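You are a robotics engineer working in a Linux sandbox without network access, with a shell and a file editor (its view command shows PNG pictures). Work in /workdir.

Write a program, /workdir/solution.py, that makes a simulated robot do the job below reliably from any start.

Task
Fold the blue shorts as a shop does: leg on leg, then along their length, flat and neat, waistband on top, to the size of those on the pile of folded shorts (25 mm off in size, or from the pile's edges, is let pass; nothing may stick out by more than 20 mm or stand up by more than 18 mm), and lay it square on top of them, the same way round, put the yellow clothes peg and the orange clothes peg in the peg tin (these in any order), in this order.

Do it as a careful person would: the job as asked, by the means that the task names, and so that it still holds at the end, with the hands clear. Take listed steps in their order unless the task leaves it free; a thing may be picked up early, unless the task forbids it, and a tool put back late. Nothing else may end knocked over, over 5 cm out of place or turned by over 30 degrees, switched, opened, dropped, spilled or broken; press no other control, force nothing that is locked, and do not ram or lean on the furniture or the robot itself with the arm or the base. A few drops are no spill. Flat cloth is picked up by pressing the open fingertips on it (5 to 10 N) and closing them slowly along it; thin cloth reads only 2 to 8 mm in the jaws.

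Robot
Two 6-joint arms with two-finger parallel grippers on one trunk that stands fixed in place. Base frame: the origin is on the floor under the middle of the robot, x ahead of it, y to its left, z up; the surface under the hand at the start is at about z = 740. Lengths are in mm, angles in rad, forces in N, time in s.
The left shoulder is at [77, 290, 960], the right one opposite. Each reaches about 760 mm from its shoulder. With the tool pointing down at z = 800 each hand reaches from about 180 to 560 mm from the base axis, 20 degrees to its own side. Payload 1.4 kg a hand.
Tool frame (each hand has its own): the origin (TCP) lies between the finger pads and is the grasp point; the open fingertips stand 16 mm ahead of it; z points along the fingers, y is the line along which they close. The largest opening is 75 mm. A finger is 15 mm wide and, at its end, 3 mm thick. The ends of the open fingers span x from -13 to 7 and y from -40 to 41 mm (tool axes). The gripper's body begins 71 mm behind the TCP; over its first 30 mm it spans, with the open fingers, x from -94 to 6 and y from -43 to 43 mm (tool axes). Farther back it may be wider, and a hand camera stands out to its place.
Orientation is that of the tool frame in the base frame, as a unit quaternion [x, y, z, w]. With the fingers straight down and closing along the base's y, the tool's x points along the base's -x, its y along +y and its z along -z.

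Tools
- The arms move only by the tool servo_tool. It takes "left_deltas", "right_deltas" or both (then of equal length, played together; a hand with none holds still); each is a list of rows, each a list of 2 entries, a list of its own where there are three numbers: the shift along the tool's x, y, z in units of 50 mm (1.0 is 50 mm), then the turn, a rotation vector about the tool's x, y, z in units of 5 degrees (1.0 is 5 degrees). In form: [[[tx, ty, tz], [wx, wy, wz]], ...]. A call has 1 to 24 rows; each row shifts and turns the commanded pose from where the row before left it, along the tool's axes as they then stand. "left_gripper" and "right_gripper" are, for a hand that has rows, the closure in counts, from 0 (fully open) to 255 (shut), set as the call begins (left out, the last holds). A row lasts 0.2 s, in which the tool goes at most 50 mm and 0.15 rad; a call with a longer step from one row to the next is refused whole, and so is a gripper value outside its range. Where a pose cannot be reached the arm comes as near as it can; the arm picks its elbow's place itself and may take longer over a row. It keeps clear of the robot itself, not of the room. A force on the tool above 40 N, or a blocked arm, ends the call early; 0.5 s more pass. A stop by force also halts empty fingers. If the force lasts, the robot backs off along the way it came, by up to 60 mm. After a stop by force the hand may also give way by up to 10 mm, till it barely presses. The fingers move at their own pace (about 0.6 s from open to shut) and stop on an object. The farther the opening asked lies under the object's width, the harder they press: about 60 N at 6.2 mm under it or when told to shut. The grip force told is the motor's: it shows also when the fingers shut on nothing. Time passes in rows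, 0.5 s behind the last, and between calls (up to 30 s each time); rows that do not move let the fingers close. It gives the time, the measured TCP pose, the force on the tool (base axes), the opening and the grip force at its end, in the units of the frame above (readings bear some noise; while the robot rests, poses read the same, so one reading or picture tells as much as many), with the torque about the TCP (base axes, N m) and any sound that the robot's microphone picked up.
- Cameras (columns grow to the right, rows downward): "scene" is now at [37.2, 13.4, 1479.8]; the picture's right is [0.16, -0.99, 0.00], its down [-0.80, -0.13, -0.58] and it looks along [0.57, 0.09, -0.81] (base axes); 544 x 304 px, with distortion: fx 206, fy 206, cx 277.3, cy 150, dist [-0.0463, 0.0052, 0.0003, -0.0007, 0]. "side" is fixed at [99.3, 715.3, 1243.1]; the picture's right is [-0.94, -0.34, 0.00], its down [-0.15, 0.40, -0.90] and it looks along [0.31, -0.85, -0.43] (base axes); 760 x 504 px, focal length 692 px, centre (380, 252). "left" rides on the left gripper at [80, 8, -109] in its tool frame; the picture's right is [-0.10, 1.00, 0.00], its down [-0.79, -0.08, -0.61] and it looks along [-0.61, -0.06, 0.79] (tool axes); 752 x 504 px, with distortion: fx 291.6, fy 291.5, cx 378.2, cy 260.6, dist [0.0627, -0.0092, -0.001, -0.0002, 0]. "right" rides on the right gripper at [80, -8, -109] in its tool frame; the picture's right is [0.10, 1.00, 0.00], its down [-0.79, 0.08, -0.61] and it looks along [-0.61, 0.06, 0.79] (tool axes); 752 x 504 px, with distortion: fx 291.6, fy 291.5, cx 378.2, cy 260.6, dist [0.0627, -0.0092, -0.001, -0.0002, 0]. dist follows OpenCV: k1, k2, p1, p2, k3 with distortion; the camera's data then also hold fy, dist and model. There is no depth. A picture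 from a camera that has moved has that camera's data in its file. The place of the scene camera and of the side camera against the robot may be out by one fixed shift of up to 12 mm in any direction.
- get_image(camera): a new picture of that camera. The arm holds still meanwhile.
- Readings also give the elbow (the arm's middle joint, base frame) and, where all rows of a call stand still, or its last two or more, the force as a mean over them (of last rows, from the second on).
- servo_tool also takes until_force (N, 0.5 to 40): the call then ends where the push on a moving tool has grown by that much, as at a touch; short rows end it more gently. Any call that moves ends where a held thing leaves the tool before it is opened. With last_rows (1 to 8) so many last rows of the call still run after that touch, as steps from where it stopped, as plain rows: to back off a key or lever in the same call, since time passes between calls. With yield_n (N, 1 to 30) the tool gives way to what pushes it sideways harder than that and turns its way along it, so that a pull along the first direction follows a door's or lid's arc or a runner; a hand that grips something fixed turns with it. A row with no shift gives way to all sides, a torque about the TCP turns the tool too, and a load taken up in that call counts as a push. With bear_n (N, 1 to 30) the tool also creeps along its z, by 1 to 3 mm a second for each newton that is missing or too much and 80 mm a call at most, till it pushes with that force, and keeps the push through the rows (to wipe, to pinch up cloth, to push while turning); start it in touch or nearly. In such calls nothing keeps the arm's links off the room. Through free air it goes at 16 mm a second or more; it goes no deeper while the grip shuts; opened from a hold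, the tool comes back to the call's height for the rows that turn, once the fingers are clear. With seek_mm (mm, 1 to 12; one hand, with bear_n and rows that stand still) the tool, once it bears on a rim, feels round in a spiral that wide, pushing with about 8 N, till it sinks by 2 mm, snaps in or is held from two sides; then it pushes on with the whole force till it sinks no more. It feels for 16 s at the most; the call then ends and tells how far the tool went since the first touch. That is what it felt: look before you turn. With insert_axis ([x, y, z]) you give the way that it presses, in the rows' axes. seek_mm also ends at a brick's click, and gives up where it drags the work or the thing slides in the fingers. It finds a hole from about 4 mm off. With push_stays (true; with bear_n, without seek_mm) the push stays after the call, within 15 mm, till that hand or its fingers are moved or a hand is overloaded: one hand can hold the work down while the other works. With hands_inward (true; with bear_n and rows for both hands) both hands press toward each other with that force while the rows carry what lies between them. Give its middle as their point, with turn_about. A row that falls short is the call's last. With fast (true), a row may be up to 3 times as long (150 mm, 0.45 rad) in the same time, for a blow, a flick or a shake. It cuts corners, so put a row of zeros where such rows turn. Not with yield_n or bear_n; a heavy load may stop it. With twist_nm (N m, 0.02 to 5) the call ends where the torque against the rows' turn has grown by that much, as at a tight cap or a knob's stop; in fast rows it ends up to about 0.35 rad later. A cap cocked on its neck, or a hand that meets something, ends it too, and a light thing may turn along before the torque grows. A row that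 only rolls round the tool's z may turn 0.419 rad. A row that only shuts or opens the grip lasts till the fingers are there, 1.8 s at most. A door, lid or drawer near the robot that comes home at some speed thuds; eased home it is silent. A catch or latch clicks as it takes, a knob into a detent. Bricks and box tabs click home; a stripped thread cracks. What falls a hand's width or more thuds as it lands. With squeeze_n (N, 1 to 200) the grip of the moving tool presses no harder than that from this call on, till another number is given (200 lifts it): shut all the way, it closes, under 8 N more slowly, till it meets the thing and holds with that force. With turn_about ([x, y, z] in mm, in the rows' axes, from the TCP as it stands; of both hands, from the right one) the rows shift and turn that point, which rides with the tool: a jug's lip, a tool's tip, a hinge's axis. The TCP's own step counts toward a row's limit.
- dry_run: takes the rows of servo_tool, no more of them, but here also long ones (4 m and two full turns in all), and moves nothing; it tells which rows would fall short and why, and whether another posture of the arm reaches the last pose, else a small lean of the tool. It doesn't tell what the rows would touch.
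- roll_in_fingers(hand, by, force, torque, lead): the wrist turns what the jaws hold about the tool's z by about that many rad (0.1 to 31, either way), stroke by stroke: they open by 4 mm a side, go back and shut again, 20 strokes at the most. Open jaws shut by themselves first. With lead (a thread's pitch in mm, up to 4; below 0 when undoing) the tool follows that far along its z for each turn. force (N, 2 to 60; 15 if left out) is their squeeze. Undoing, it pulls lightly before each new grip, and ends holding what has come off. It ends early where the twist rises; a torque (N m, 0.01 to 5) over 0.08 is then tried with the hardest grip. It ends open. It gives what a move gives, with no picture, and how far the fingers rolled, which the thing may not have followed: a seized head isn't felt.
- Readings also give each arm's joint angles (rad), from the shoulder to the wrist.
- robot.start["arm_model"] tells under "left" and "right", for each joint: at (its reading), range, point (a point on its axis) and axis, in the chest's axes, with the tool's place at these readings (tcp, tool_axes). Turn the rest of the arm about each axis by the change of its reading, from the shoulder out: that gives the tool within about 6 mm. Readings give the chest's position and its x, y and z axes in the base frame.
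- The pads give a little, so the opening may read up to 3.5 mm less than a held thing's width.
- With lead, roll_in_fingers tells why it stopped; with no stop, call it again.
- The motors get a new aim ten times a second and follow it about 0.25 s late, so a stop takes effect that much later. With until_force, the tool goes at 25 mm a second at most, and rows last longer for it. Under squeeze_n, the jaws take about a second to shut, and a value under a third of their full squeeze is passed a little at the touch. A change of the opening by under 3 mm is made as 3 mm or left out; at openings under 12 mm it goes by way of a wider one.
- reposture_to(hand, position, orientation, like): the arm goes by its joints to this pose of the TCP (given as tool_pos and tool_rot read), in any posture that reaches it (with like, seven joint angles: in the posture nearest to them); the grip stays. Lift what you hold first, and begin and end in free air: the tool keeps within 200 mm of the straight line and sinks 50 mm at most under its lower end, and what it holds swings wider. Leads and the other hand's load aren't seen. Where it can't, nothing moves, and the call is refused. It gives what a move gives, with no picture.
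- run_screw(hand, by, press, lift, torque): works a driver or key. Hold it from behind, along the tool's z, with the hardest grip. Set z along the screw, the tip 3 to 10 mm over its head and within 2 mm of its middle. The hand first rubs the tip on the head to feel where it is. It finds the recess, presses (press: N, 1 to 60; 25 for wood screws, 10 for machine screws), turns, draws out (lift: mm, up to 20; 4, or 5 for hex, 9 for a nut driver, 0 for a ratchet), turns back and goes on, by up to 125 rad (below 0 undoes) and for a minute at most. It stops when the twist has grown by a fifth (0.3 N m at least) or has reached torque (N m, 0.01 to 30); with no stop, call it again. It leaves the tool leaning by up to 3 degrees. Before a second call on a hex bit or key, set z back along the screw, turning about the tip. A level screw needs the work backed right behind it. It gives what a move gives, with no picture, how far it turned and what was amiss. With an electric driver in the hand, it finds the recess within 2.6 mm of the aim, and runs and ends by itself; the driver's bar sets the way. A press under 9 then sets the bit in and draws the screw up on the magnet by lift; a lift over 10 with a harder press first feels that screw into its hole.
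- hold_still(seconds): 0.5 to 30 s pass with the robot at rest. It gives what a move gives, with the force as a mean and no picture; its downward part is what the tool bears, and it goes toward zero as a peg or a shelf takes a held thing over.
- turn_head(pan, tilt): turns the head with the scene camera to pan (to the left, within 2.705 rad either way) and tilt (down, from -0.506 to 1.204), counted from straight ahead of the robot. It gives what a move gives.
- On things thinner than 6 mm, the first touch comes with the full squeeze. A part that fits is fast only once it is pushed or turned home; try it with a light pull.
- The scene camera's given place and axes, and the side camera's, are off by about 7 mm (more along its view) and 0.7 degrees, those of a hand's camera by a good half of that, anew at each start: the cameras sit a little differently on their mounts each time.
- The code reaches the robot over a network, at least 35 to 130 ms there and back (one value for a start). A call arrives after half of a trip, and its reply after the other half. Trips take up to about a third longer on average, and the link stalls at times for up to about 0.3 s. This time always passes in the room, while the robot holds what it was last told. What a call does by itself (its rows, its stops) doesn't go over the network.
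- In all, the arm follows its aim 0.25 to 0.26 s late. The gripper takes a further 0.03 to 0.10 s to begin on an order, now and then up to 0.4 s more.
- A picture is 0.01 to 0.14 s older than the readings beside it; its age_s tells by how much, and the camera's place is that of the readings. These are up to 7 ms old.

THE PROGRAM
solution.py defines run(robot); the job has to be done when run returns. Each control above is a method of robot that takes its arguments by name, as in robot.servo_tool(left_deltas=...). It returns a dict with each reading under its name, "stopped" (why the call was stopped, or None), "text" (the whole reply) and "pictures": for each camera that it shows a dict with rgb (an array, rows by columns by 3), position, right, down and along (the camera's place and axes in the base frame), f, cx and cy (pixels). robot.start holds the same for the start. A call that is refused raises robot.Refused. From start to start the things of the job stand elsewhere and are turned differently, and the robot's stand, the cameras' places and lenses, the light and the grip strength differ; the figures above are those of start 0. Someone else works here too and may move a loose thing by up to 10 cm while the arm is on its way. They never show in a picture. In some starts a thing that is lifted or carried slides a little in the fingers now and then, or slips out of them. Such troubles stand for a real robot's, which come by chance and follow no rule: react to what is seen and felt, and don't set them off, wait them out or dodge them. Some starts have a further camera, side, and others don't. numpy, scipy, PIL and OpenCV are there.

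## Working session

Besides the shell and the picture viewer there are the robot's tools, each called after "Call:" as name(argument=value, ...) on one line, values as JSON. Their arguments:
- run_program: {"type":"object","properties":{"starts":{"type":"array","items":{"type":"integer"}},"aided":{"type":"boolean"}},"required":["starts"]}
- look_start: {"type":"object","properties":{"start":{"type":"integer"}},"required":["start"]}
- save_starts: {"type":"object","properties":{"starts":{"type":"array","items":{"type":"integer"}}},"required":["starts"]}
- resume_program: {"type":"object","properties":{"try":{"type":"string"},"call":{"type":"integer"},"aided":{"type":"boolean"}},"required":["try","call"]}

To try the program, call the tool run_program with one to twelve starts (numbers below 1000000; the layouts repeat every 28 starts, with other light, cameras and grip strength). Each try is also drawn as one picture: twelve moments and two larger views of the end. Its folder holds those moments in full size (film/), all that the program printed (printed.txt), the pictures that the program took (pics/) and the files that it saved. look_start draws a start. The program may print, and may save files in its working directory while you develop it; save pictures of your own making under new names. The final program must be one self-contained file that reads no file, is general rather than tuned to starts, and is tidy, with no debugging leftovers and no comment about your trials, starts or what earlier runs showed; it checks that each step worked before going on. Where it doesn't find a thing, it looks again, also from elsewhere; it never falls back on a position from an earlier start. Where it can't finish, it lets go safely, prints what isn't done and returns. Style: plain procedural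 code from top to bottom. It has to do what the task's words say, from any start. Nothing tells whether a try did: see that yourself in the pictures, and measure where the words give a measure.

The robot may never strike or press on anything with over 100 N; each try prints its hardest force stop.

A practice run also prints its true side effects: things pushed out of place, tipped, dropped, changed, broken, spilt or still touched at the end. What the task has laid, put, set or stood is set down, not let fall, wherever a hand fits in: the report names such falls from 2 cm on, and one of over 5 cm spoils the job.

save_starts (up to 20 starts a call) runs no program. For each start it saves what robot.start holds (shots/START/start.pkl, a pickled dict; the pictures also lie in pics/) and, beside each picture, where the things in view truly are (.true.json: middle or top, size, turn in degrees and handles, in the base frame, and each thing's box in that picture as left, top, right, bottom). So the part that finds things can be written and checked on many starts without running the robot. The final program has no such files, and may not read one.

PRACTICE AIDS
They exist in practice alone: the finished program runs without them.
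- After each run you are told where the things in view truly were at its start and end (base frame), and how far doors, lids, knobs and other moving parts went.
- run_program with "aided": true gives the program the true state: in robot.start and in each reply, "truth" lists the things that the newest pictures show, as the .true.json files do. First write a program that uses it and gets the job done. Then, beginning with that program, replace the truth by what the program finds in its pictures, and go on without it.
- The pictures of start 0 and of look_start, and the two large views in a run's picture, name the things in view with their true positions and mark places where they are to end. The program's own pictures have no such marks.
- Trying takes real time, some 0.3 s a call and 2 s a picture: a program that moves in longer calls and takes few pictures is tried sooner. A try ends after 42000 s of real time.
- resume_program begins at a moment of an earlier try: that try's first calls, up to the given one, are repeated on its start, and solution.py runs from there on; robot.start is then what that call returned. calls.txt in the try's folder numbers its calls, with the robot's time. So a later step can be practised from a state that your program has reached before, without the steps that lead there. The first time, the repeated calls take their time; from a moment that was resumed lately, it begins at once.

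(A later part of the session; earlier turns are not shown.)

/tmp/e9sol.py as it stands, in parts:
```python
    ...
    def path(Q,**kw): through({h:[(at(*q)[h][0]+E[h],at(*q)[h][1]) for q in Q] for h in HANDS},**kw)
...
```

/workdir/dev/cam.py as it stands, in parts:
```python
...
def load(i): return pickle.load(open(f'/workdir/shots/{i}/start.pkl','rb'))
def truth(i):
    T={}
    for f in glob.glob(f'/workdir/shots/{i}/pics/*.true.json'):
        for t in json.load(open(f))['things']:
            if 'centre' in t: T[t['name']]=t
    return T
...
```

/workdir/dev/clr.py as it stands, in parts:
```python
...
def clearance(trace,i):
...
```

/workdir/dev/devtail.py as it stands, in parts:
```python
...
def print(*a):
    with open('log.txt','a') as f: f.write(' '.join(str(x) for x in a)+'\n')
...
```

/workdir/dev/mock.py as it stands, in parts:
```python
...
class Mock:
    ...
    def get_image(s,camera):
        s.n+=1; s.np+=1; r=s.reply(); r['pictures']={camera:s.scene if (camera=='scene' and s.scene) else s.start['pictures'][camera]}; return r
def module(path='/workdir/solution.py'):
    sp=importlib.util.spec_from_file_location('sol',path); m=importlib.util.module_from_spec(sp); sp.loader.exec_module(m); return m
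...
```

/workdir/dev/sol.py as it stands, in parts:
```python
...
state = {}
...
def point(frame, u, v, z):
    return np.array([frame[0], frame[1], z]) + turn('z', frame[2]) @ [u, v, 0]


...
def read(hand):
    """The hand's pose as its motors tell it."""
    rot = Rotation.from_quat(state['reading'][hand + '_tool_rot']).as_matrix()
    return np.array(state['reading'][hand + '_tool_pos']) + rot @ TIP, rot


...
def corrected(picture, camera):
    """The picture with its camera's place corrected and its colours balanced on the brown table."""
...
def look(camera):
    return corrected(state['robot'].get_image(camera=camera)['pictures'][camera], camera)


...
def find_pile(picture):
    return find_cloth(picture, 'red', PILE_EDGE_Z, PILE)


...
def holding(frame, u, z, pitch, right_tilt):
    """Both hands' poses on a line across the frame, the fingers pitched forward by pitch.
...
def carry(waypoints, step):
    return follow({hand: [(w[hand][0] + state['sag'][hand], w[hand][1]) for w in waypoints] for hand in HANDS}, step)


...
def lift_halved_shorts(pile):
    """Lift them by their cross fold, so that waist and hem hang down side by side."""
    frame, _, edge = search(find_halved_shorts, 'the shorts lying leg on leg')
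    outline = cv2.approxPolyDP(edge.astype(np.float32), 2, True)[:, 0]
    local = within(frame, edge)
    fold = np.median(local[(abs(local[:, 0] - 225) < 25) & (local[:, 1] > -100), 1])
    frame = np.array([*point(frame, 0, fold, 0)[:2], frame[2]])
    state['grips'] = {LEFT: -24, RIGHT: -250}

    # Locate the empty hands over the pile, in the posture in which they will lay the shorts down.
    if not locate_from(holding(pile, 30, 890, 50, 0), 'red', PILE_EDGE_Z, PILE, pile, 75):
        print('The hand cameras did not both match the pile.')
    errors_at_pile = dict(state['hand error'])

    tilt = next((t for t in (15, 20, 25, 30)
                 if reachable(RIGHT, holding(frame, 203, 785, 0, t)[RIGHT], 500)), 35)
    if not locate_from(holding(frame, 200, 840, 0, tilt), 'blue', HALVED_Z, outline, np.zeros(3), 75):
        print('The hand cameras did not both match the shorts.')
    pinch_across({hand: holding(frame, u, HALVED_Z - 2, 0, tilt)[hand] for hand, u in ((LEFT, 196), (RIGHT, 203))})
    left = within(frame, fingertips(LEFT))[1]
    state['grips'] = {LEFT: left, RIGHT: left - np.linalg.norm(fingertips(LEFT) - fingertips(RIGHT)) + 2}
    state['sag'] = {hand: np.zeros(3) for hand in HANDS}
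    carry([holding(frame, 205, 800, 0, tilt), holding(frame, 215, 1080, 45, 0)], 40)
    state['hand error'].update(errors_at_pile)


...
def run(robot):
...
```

```bash
cd /workdir/dev; cat t2.py | head -40; python -c "
import cam
T=cam.truth(0)
for k,v in T.items(): print(k,{a:b for a,b in v.items() if a not in ('box','name')})
" | cut -c1-420
```

```text
import sys,glob,re,time,numpy as np,cam,cv2
import sol as S
np.set_printoptions(precision=1,suppress=True,linewidth=200)
def P(f,c='scene'): return S.corrected(cam.loadpic(f),c)
def calib(f,s):
    T=cam.truth(s); S.state['camera error']={c:np.zeros(3) for c in ('scene','left','right')}
    p=P(f); c=np.array(T['blue shorts']['own_corners'])[:2,:2].mean(0)
    fr,sc,_=S.find_flat_shorts(p)
    S.state['camera error']['scene'][2]+=(p['position'][2]-744)*(1/sc-1); p=P(f); fr,sc2,_=S.find_flat_shorts(p)
    S.state['camera error']['scene'][:2]+=c-fr[:2]
    r=T['folded red shorts']; return np.array([*S.point((*r['centre'][:2],r['yaw']+90),-139,158,0)[:2],r['yaw']+90])
if __name__=='__main__':
  seen=set(); acc=[]
  for f in sorted(glob.glob('../runs/0*/pics/003_scene.png'))[::-1]:
    s=int(re.search(r'start(\d+)',f).group(1))
    if s in seen or f[8:11]<'008' or s==8: continue
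    seen.add(s); g=calib(f,s); acc.append(S.within(g,S.cloth_edge(P(f),'red',766,step=1.0)[0]))
  A=np.full((680,760,3),255,np.uint8)
  def px(l): return np.c_[50-l[:,1]*2,630-l[:,0]*2].round().astype(int)
  for k in range(0,340,20): cv2.line(A,(0,630-2*k),(760,630-2*k),(220,220,220)); cv2.line(A,(50+2*k,0),(50+2*k,680),(220,220,220))
  for x,y in px(np.vstack(acc)): A[y,x]=(0,0,255)
  cv2.polylines(A,[px(np.array(S.PILE,float))],True,(255,0,0),1); cam.save('a',A)
blue shorts {'centre': [503.0, 260.0, 743.0], 'corners': [[265.0, -57.0, 746.0], [744.0, 65.0, 750.0], [745.0, 458.0, 747.0], [265.0, 577.0, 746.0]], 'top_z': 757.0, 'own_corners': [[265.0, -57.0, 746.0], [265.0, 577.0, 746.0], [745.0, 458.0, 747.0], [744.0, 65.0, 750.0]], 'lies_open': 1.0, 'neck': [745.0, 260.0, 743.0]}
yellow clothes peg {'centre': [325.0, -98.0, 748.0], 'size': [76.0, 23.0, 17.0], 'yaw': -11.0, 'tilt': 0, 'foot_top_z': [740.0, 757.0]}
orange clothes peg {'centre': [333.0, -160.0, 748.0], 'size': [76.0, 23.0, 17.0], 'yaw': 8.0, 'tilt': 0, 'foot_top_z': [740.0, 757.0]}
peg tin {'centre': [324.0, -249.0, 765.0], 'size': [104.0, 104.0, 50.0], 'yaw': -90.0, 'tilt': 0, 'foot_top_z': [740.0, 790.0]}
folded red shorts {'centre': [547.0, -245.0, 764.0], 'size': [317.0, 278.0, 16.0], 'yaw': -89.0, 'tilt': 0, 'foot_top_z': [756.0, 772.0]}
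folded beige shorts {'centre': [540.0, -239.0, 748.0], 'size': [317.0, 278.0, 16.0], 'yaw': -91.0, 'tilt': 0, 'foot_top_z': [740.0, 756.0]}
red stopper {'centre': [393.0, -445.0, 785.0], 'size': [22.0, 22.0, 31.0], 'yaw': -90.0, 'tilt': 0, 'foot_top_z': [770.0, 801.0]}
green stopper {'centre': [445.0, -445.0, 785.0], 'size': [22.0, 22.0, 31.0], 'yaw': -90.0, 'tilt': 0, 'foot_top_z': [770.0, 801.0]}
mustard lid {'centre': [506.0, -445.0, 774.0], 'size': [38.0, 38.0, 60.0], 'yaw': -90.0, 'tilt': 2, 'foot_top_z': [743.0, 805.0]}
cruet post {'centre': [565.0, -445.0, 806.0], 'size': [16.0, 16.0, 124.0], 'yaw': -90.0, 'tilt': 0, 'foot_top_z': [744.0, 868.0]}
mustard pot {'centre': [385.0, -555.0, 762.0], 'size': [40.0, 40.0, 44.0], 'yaw': -90.0, 'tilt': 0, 'foot_top_z': [740.0, 784.0]}
```

```bash
cd /workdir/dev; cat > m2.py <<'EOF'
"""motion smoke test of sol.py with perception stubbed from the truth"""
import sys,os,numpy as np,cam,mock,clr
np.set_printoptions(precision=0,suppress=True,linewidth=200)
def go(i,path='/workdir/dev/sol.py'):
    S=mock.module(path); T=cam.truth(i); r=mock.Mock(i)
    c=np.array(T['blue shorts']['own_corners'])[:2,:2].mean(0); fl=np.array([max(c[0],215),c[1],0.])
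    p=T['folded red shorts']; pile=np.array([*S.point((*p['centre'][:2],p['yaw']+90),-139,158,0)[:2],p['yaw']+90])
    peg={k:np.array([*T[k+' clothes peg']['centre'][:2],T[k+' clothes peg']['yaw']]) for k in ('yellow','orange')}
    tin=np.array(T['peg tin']['centre'][:2])
    ol=np.array(S.LEG_ON_LEG,float); e=np.vstack([np.linspace(a,b,30) for a,b in zip(ol,np.roll(ol,-1,0))])+fl[:2]
    S.look=lambda c:(r.get_image(camera=c),None)[1]
    S.find_flat_shorts=lambda p:(fl,1,None); S.find_halved_shorts=lambda p:(fl,1,e); S.find_pile=lambda p:(pile,1,None)
    S.find_peg=lambda p,c,*a:peg[c]; S.find_tin=lambda p,*a:tin; S.hem_in_view=lambda f:True
    S.align_hand_camera=lambda h:S.look(h); S.locate_hand=lambda h,*a:(S.look(h),True)[1]
    n=[0]
    def mp(p):
        n[0]+=1; return (260 if n[0]==1 else 285,270,200,0,-308)
    S.measure_packet=mp
    S.lies_in_tin=lambda *a:False if sys._getframe(1).f_code.co_name=='put_peg_away' else True
    pp=S.pick_up_peg
    def pick(*a):
        r.held=lambda h:20.; return pp(*a)
    S.pick_up_peg=pick
    out=[]; S.print=lambda *a:out.append(' '.join(map(str,a)))
    S.run(r)
    print(i,'t',round(r.t),'calls',r.n,'pics',r.np,clr.clearance(r.trace,i),[o for o in out if 'Not' in o]); 
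    for w in r.warn: print('     ',w)
    return r
if __name__=='__main__':
    for i in map(int,sys.argv[1:]): go(i)
EOF
python m2.py 0 3 4 8 10 11 20 24 25 26 1 2
```

```text
0 t 101 calls 100 pics 26 {'post': (97, 45, 'c'), 'stand': (55, 53, 'c')} []
3 t 99 calls 100 pics 26 {'post': (77, 52, 'c'), 'stand': (54, 53, 'c')} []
4 t 101 calls 100 pics 26 {'post': (103, 45, 'c'), 'stand': (60, 56, 'c')} []
8 t 101 calls 100 pics 26 {'post': (112, 45, 'c'), 'stand': (50, 56, 'c')} []
      call 56 right row 3 p=[ 324. -368.  838.] d=84 q=[-0. -0.  3. -0.  2. -2.]
10 t 98 calls 101 pics 26 {'post': (101, 54, 'c'), 'stand': (55, 57, 'c')} []
11 t 99 calls 101 pics 26 {'post': (134, 54, 'b'), 'stand': (49, 54, 'c')} []
20 t 98 calls 100 pics 26 {'post': (82, 51, 'c'), 'stand': (55, 56, 'c')} []Traceback (most recent call last):
  File "/workdir/dev/m2.py", line 30, in <module>
    for i in map(int,sys.argv[1:]): go(i)
                                    ~~^^^
  File "/workdir/dev/m2.py", line 7, in go
    p=T['folded red shorts']; pile=np.array([*S.point((*p['centre'][:2],p['yaw']+90),-139,158,0)[:2],p['yaw']+90])
      ~^^^^^^^^^^^^^^^^^^^^^
KeyError: 'folded red shorts'
```

```bash
cd /workdir/dev; for i in 1 2 5 6 7 9 12 13 14 15 16 17 18 19 21 22 23 25 26 27; do python m2.py $i 2>&1 | tail -4 | grep -v '^ *\(File\|p=T\|~\)'; done; python - <<'EOF'
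import sys; sys.path.insert(0,'/workdir/dev')
import cam
for i in range(28):
    T=cam.truth(i); print(i,[ (k[:6],[round(x) for x in T[k]['centre'][:2]],T[k].get('yaw')) if k in T else None for k in ('blue shorts','folded red shorts','peg tin','yellow clothes peg','orange clothes peg')])
EOF
```

```text
1 t 99 calls 100 pics 26 {'post': (94, 45, 'c'), 'stand': (58, 53, 'c')} []
      call 40 right row 6 p=[470.  60. 987.] d=516 q=[ 1.  1.  0.  1.  1. -1.]
2 t 102 calls 100 pics 26 {'post': (108, 51, 'c'), 'stand': (46, 53, 'c')} []
      call 40 right row 6 p=[470.  60. 987.] d=516 q=[ 1.  1.  0.  1.  1. -1.]
      call 42 right row 0 p=[ 495.   34. 1088.] d=525 q=None
5 t 98 calls 100 pics 26 {'post': (68, 52, 'c'), 'stand': (47, 56, 'c')} []
6 t 100 calls 100 pics 26 {'post': (93, 51, 'c'), 'stand': (47, 56, 'c')} []
7 t 98 calls 100 pics 26 {'post': (79, 52, 'c'), 'stand': (52, 56, 'c')} []
9 t 99 calls 100 pics 26 {'post': (79, 45, 'c'), 'stand': (59, 53, 'c')} []
12 t 98 calls 100 pics 26 {'post': (94, 45, 'c'), 'stand': (51, 53, 'c')} []
13 t 101 calls 100 pics 26 {'post': (93, 45, 'c'), 'stand': (46, 56, 'c')} []
KeyError: 'folded red shorts'
15 t 101 calls 100 pics 26 {'post': (103, 51, 'c'), 'stand': (56, 53, 'c')} []
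KeyError: 'folded red shorts'
17 t 98 calls 100 pics 26 {'post': (68, 52, 'c'), 'stand': (46, 56, 'c')} []
18 t 97 calls 100 pics 26 {'post': (87, 52, 'c'), 'stand': (59, 56, 'c')} []
19 t 98 calls 100 pics 26 {'post': (70, 45, 'c'), 'stand': (50, 56, 'c')} []
21 t 98 calls 100 pics 26 {'post': (102, 45, 'c'), 'stand': (52, 53, 'c')} []
22 t 97 calls 100 pics 26 {'post': (106, 45, 'c'), 'stand': (55, 53, 'c')} []
23 t 102 calls 100 pics 26 {'post': (109, 51, 'c'), 'stand': (45, 53, 'c')} []
25 t 99 calls 100 pics 26 {'post': (61, 45, 'c'), 'stand': (46, 53, 'c')} []
      call 40 right row 6 p=[470.  60. 987.] d=516 q=[ 1.  1.  0.  1.  1. -1.]
26 t 98 calls 101 pics 26 {'post': (139, 46, 'c'), 'stand': (58, 57, 'c')} []
27 t 98 calls 100 pics 26 {'post': (94, 45, 'c'), 'stand': (50, 53, 'c')} []
0 [('blue s', [503, 260], None), ('folded', [547, -245], -89.0), ('peg ti', [324, -249], -90.0), ('yellow', [325, -98], -11.0), ('orange', [333, -160], 8.0)]
1 [('blue s', [503, 310], None), ('folded', [599, -162], -91.0), ('peg ti', [327, -240], -105.0), ('yellow', [370, -46], -35.0), ('orange', [353, -119], -5.0)]
2 [('blue s', [503, 310], None), ('folded', [589, -171], -85.0), ('peg ti', [351, -243], -67.0), ('yellow', [286, -30], -8.0), ('orange', [262, -114], -134.0)]
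3 [('blue s', [503, 210], None), ('folded', [640, -256], -87.0), ('peg ti', [403, -329], -86.0), ('yellow', [245, -189], 70.0), ('orange', [386, -197], 7.0)]
4 [('blue s', [453, 210], None), ('folded', [507, -280], -92.0), ('peg ti', [261, -343], -100.0), ('yellow', [272, -158], 1.0), ('orange', [240, -222], -7.0)]
5 [('blue s', [503, 260], None), ('folded', [618, -214], -84.0), ('peg ti', [367, -267], -98.0), ('yellow', [318, -84], 16.0), ('orange', [300, -142], 10.0)]
6 [('blue s', [553, 210], None), ('folded', [622, -274], -87.0), ('peg ti', [358, -329], -77.0), ('yellow', [296, -163], 95.0), ('orange', [389, -164], 31.0)]
7 [('blue s', [503, 210], None), ('folded', [614, -254], -85.0), ('peg ti', [363, -318], -57.0), ('yellow', [345, -135], -162.0), ('orange', [349, -202], -13.0)]
8 [('blue s', [403, 210], None), ('folded', [482, -279], -91.0), ('peg ti', [229, -360], -89.0), ('yellow', [211, -161], 6.0), ('orange', [258, -270], 8.0)]
9 [('blue s', [453, 210], None), ('folded', [614, -248], -88.0), ('peg ti', [344, -357], -104.0), ('yellow', [256, -135], -13.0), ('orange', [363, -168], 34.0)]
10 [('blue s', [553, 160], None), ('folded', [683, -305], -87.0), ('peg ti', [443, -288], -108.0), ('yellow', [377, -183], 7.0), ('orange', [320, -256], 3.0)]
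11 [('blue s', [553, 160], None), ('folded', [659, -338], -93.0), ('peg ti', [405, -388], -102.0), ('yellow', [382, -192], -15.0), ('orange', [402, -269], 25.0)]
12 [('blue s', [553, 210], None), ('folded', [598, -293], -87.0), ('peg ti', [377, -335], -98.0), ('yellow', [371, -149], 10.0), ('orange', [354, -221], -1.0)]
13 [('blue s', [503, 260], None), ('folded', [565, -228], -86.0), ('peg ti', [340, -263], -88.0), ('yellow', [308, -74], -1.0), ('orange', [308, -130], 4.0)]
14 [('blue s', [503, 310], None), None, ('peg ti', [363, -247], -93.0), ('yellow', [344, -61], 2.0), ('orange', [351, -130], 9.0)]
15 [('blue s', [453, 210], None), ('folded', [509, -272], -90.0), ('peg ti', [262, -349], -106.0), ('yellow', [283, -146], 12.0), ('orange', [248, -207], -1.0)]
16 [('blue s', [553, 210], None), None, ('peg ti', [423, -335], -122.0), ('yellow', [346, -133], -8.0), ('orange', [451, -217], 26.0)]
17 [('blue s', [503, 210], None), ('folded', [622, -278], -87.0), ('peg ti', [338, -357], -105.0), ('yellow', [293, -154], 13.0), ('orange', [361, -244], -18.0)]
18 [('blue s', [503, 210], None), ('folded', [621, -246], -87.0), ('peg ti', [381, -323], -57.0), ('yellow', [399, -128], 13.0), ('orange', [285, -215], -9.0)]
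19 [('blue s', [503, 260], None), ('folded', [630, -233], -92.0), ('peg ti', [404, -246], -89.0), ('yellow', [347, -91], -3.0), ('orange', [337, -153], -22.0)]
20 [('blue s', [503, 260], None), ('folded', [662, -234], -95.0), ('peg ti', [335, -281], -58.0), ('yellow', [321, -96], 6.0), ('orange', [406, -152], -1.0)]
21 [('blue s', [553, 210], None), ('folded', [611, -267], -88.0), ('peg ti', [353, -331], -83.0), ('yellow', [351, -143], 14.0), ('orange', [392, -205], -17.0)]
22 [('blue s', [503, 210], None), ('folded', [550, -271], -88.0), ('peg ti', [329, -354], -87.0), ('yellow', [304, -153], 7.0), ('orange', [344, -215], 18.0)]
23 [('blue s', [453, 260], None), ('folded', [519, -234], -87.0), ('peg ti', [247, -277], -85.0), ('yellow', [313, -75], -7.0), ('orange', [245, -159], -74.0)]
24 [('blue s', [503, 360], None), None, ('peg ti', [398, -229], -83.0), ('yellow', [353, -9], 8.0), ('orange', [346, -113], -15.0)]
25 [('blue s', [503, 310], None), ('folded', [630, -174], -86.0), ('peg ti', [365, -240], -115.0), ('yellow', [426, -88], -3.0), ('orange', [291, -36], 1.0)]
26 [('blue s', [553, 160], None), ('folded', [614, -321], -91.0), ('peg ti', [383, -371], -91.0), ('yellow', [354, -192], 18.0), ('orange', [316, -262], -164.0)]
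27 [('blue s', [503, 210], None), ('folded', [571, -278], -90.0), ('peg ti', [334, -337], -116.0), ('yellow', [326, -130], -4.0), ('orange', [331, -222], -4.0)]
```

```bash
cd /workdir/dev; python - <<'EOF'
import re
s=open('m2.py').read()
s=s.replace("    p=T['folded red shorts']; pile","    p=T.get('folded red shorts') or {14:dict(centre=[610,-185],yaw=-88),16:dict(centre=[660,-275],yaw=-88),24:dict(centre=[630,-130],yaw=-88)}[i]; pile")
open('m2.py','w').write(s)
s=open('sol.py').read()
s=s.replace("holding(frame, 215, 1080, 45, 0)], 40)","holding(frame, 215, 1080, 45, tilt - 15)], 40)")
open('sol.py','w').write(s)
EOF
python m2.py 1 2 14 16 24 25; python - <<'EOF'
import sys; sys.path.insert(0,'/workdir/dev')
import cam, sol as S, numpy as np
for i in (14,16,24):
    S.state['camera error']={c:np.zeros(3) for c in ('scene','left','right')}
    p=S.corrected(cam.load(i)['pictures']['scene'],'scene'); r=S.find_pile(p); print(i,r and r[0])
EOF
```

```text
1 t 99 calls 100 pics 26 {'post': (94, 45, 'c'), 'stand': (58, 53, 'c')} []
      call 40 right row 8 p=[ 470.   60. 1056.] d=519 q=None
2 t 102 calls 100 pics 26 {'post': (108, 51, 'c'), 'stand': (46, 53, 'c')} []
      call 40 right row 8 p=[ 470.   60. 1056.] d=519 q=None
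14 t 98 calls 100 pics 26 {'post': (66, 45, 'c'), 'stand': (46, 56, 'c')} []
      call 40 right row 8 p=[ 470.   60. 1056.] d=519 q=None
16 t 98 calls 100 pics 26 {'post': (97, 45, 'c'), 'stand': (47, 53, 'c')} []
24 t 98 calls 100 pics 26 {'post': (62, 52, 'c'), 'stand': (46, 53, 'c')} []
      call 40 right row 8 p=[ 470.  108. 1055.] d=519 q=None
25 t 99 calls 100 pics 26 {'post': (61, 45, 'c'), 'stand': (46, 53, 'c')} []
      call 40 right row 8 p=[ 470.   60. 1056.] d=519 q=None
14 [491.99703317  -2.23459789  -1.89117324]
16 [ 525.08367768 -101.25860143   -3.84051968]
24 [493.75280042  23.86167722   4.51782668]
```

```bash
cd /workdir/dev; python - <<'EOF'
s=open('sol.py').read()
s=s.replace("carry([holding(frame, 205, 800, 0, tilt), holding(frame, 215, 1080, 45, tilt - 15)], 40)",
"""carry([holding(frame, 205, 800, 0, tilt), holding(frame, 210, 950, 25, tilt - 5),
           holding(frame - [0, 110, 0], 210, 1080, 45, tilt - 15)], 40)""")
open('sol.py','w').write(s)
EOF
python m2.py 1 2 14 16 24 25 10 8 6; cat sol.py devtail.py > ../solution.py; cd /tmp/mock; timeout 600 python /workdir/dev/mock.py 0 ; cat log.txt | head -30
```

```text
1 t 99 calls 100 pics 26 {'post': (94, 45, 'c'), 'stand': (58, 53, 'c')} []
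2 t 102 calls 100 pics 26 {'post': (108, 51, 'c'), 'stand': (46, 53, 'c')} []
14 t 98 calls 100 pics 26 {'post': (66, 45, 'c'), 'stand': (46, 56, 'c')} []
16 t 98 calls 100 pics 26 {'post': (97, 45, 'c'), 'stand': (47, 53, 'c')} []
24 t 98 calls 100 pics 26 {'post': (62, 52, 'c'), 'stand': (46, 53, 'c')} []
25 t 98 calls 100 pics 26 {'post': (61, 45, 'c'), 'stand': (46, 53, 'c')} []
10 t 98 calls 101 pics 26 {'post': (101, 54, 'c'), 'stand': (55, 57, 'c')} []
8 t 100 calls 100 pics 26 {'post': (112, 45, 'c'), 'stand': (50, 56, 'c')} []
      call 56 right row 3 p=[ 324. -368.  838.] d=84 q=[-0. -0.  3. -0.  2. -2.]
6 t 100 calls 100 pics 26 {'post': (93, 51, 'c'), 'stand': (47, 56, 'c')} []
0 | t | 111 | calls | 156 | pics | 54 | call 14 left row 3 p=[ 300.  480. 1036.] d=453 q=[ 0.7  0.3  1.2  1.6  1.6 -0.1] | call 14 right row 1 p=[ 218. -521. 1050.] d=419 q=[-0.9  0.   1.5  1.6  1.7 -1.2]
Not done: the blue shorts folded square on the pile (cannot find the flat blue shorts)
pick yellow [316.2 -93.2 -11. ] None t=18 | r [ 328 -100  744] d=[0 0 8] Fz=-0 w=7.0
pick yellow [316.2 -93.2 -11. ] None t=28 | r [ 328 -100  744] d=[0 0 8] Fz=-0 w=7.0
pick yellow [316.2 -93.2 -11. ] None t=39 | r [ 328 -100  744] d=[0 0 8] Fz=-0 w=7.0
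pick yellow [316.2 -93.2 -11. ] None t=49 | r [ 328 -100  744] d=[0 0 8] Fz=-0 w=7.0
pick yellow [316.2 -93.2 -11. ] None t=59 | r [ 328 -100  744] d=[0 0 8] Fz=-0 w=7.0
Not done: the yellow peg in the tin
pick orange [ 325.7 -155.     7.5] None t=69 | r [ 333 -162  744] d=[0 0 8] Fz=-0 w=7.0
pick orange [ 325.7 -155.     7.5] None t=78 | r [ 333 -162  744] d=[0 0 8] Fz=-0 w=7.0
pick orange [ 325.7 -155.     7.5] None t=88 | r [ 333 -162  744] d=[0 0 8] Fz=-0 w=7.0
pick orange [ 325.7 -155.     7.5] None t=98 | r [ 333 -162  744] d=[0 0 8] Fz=-0 w=7.0
pick orange [ 325.7 -155.     7.5] None t=107 | r [ 333 -162  744] d=[0 0 8] Fz=-0 w=7.0
Not done: the orange peg in the tin
end t=111
```

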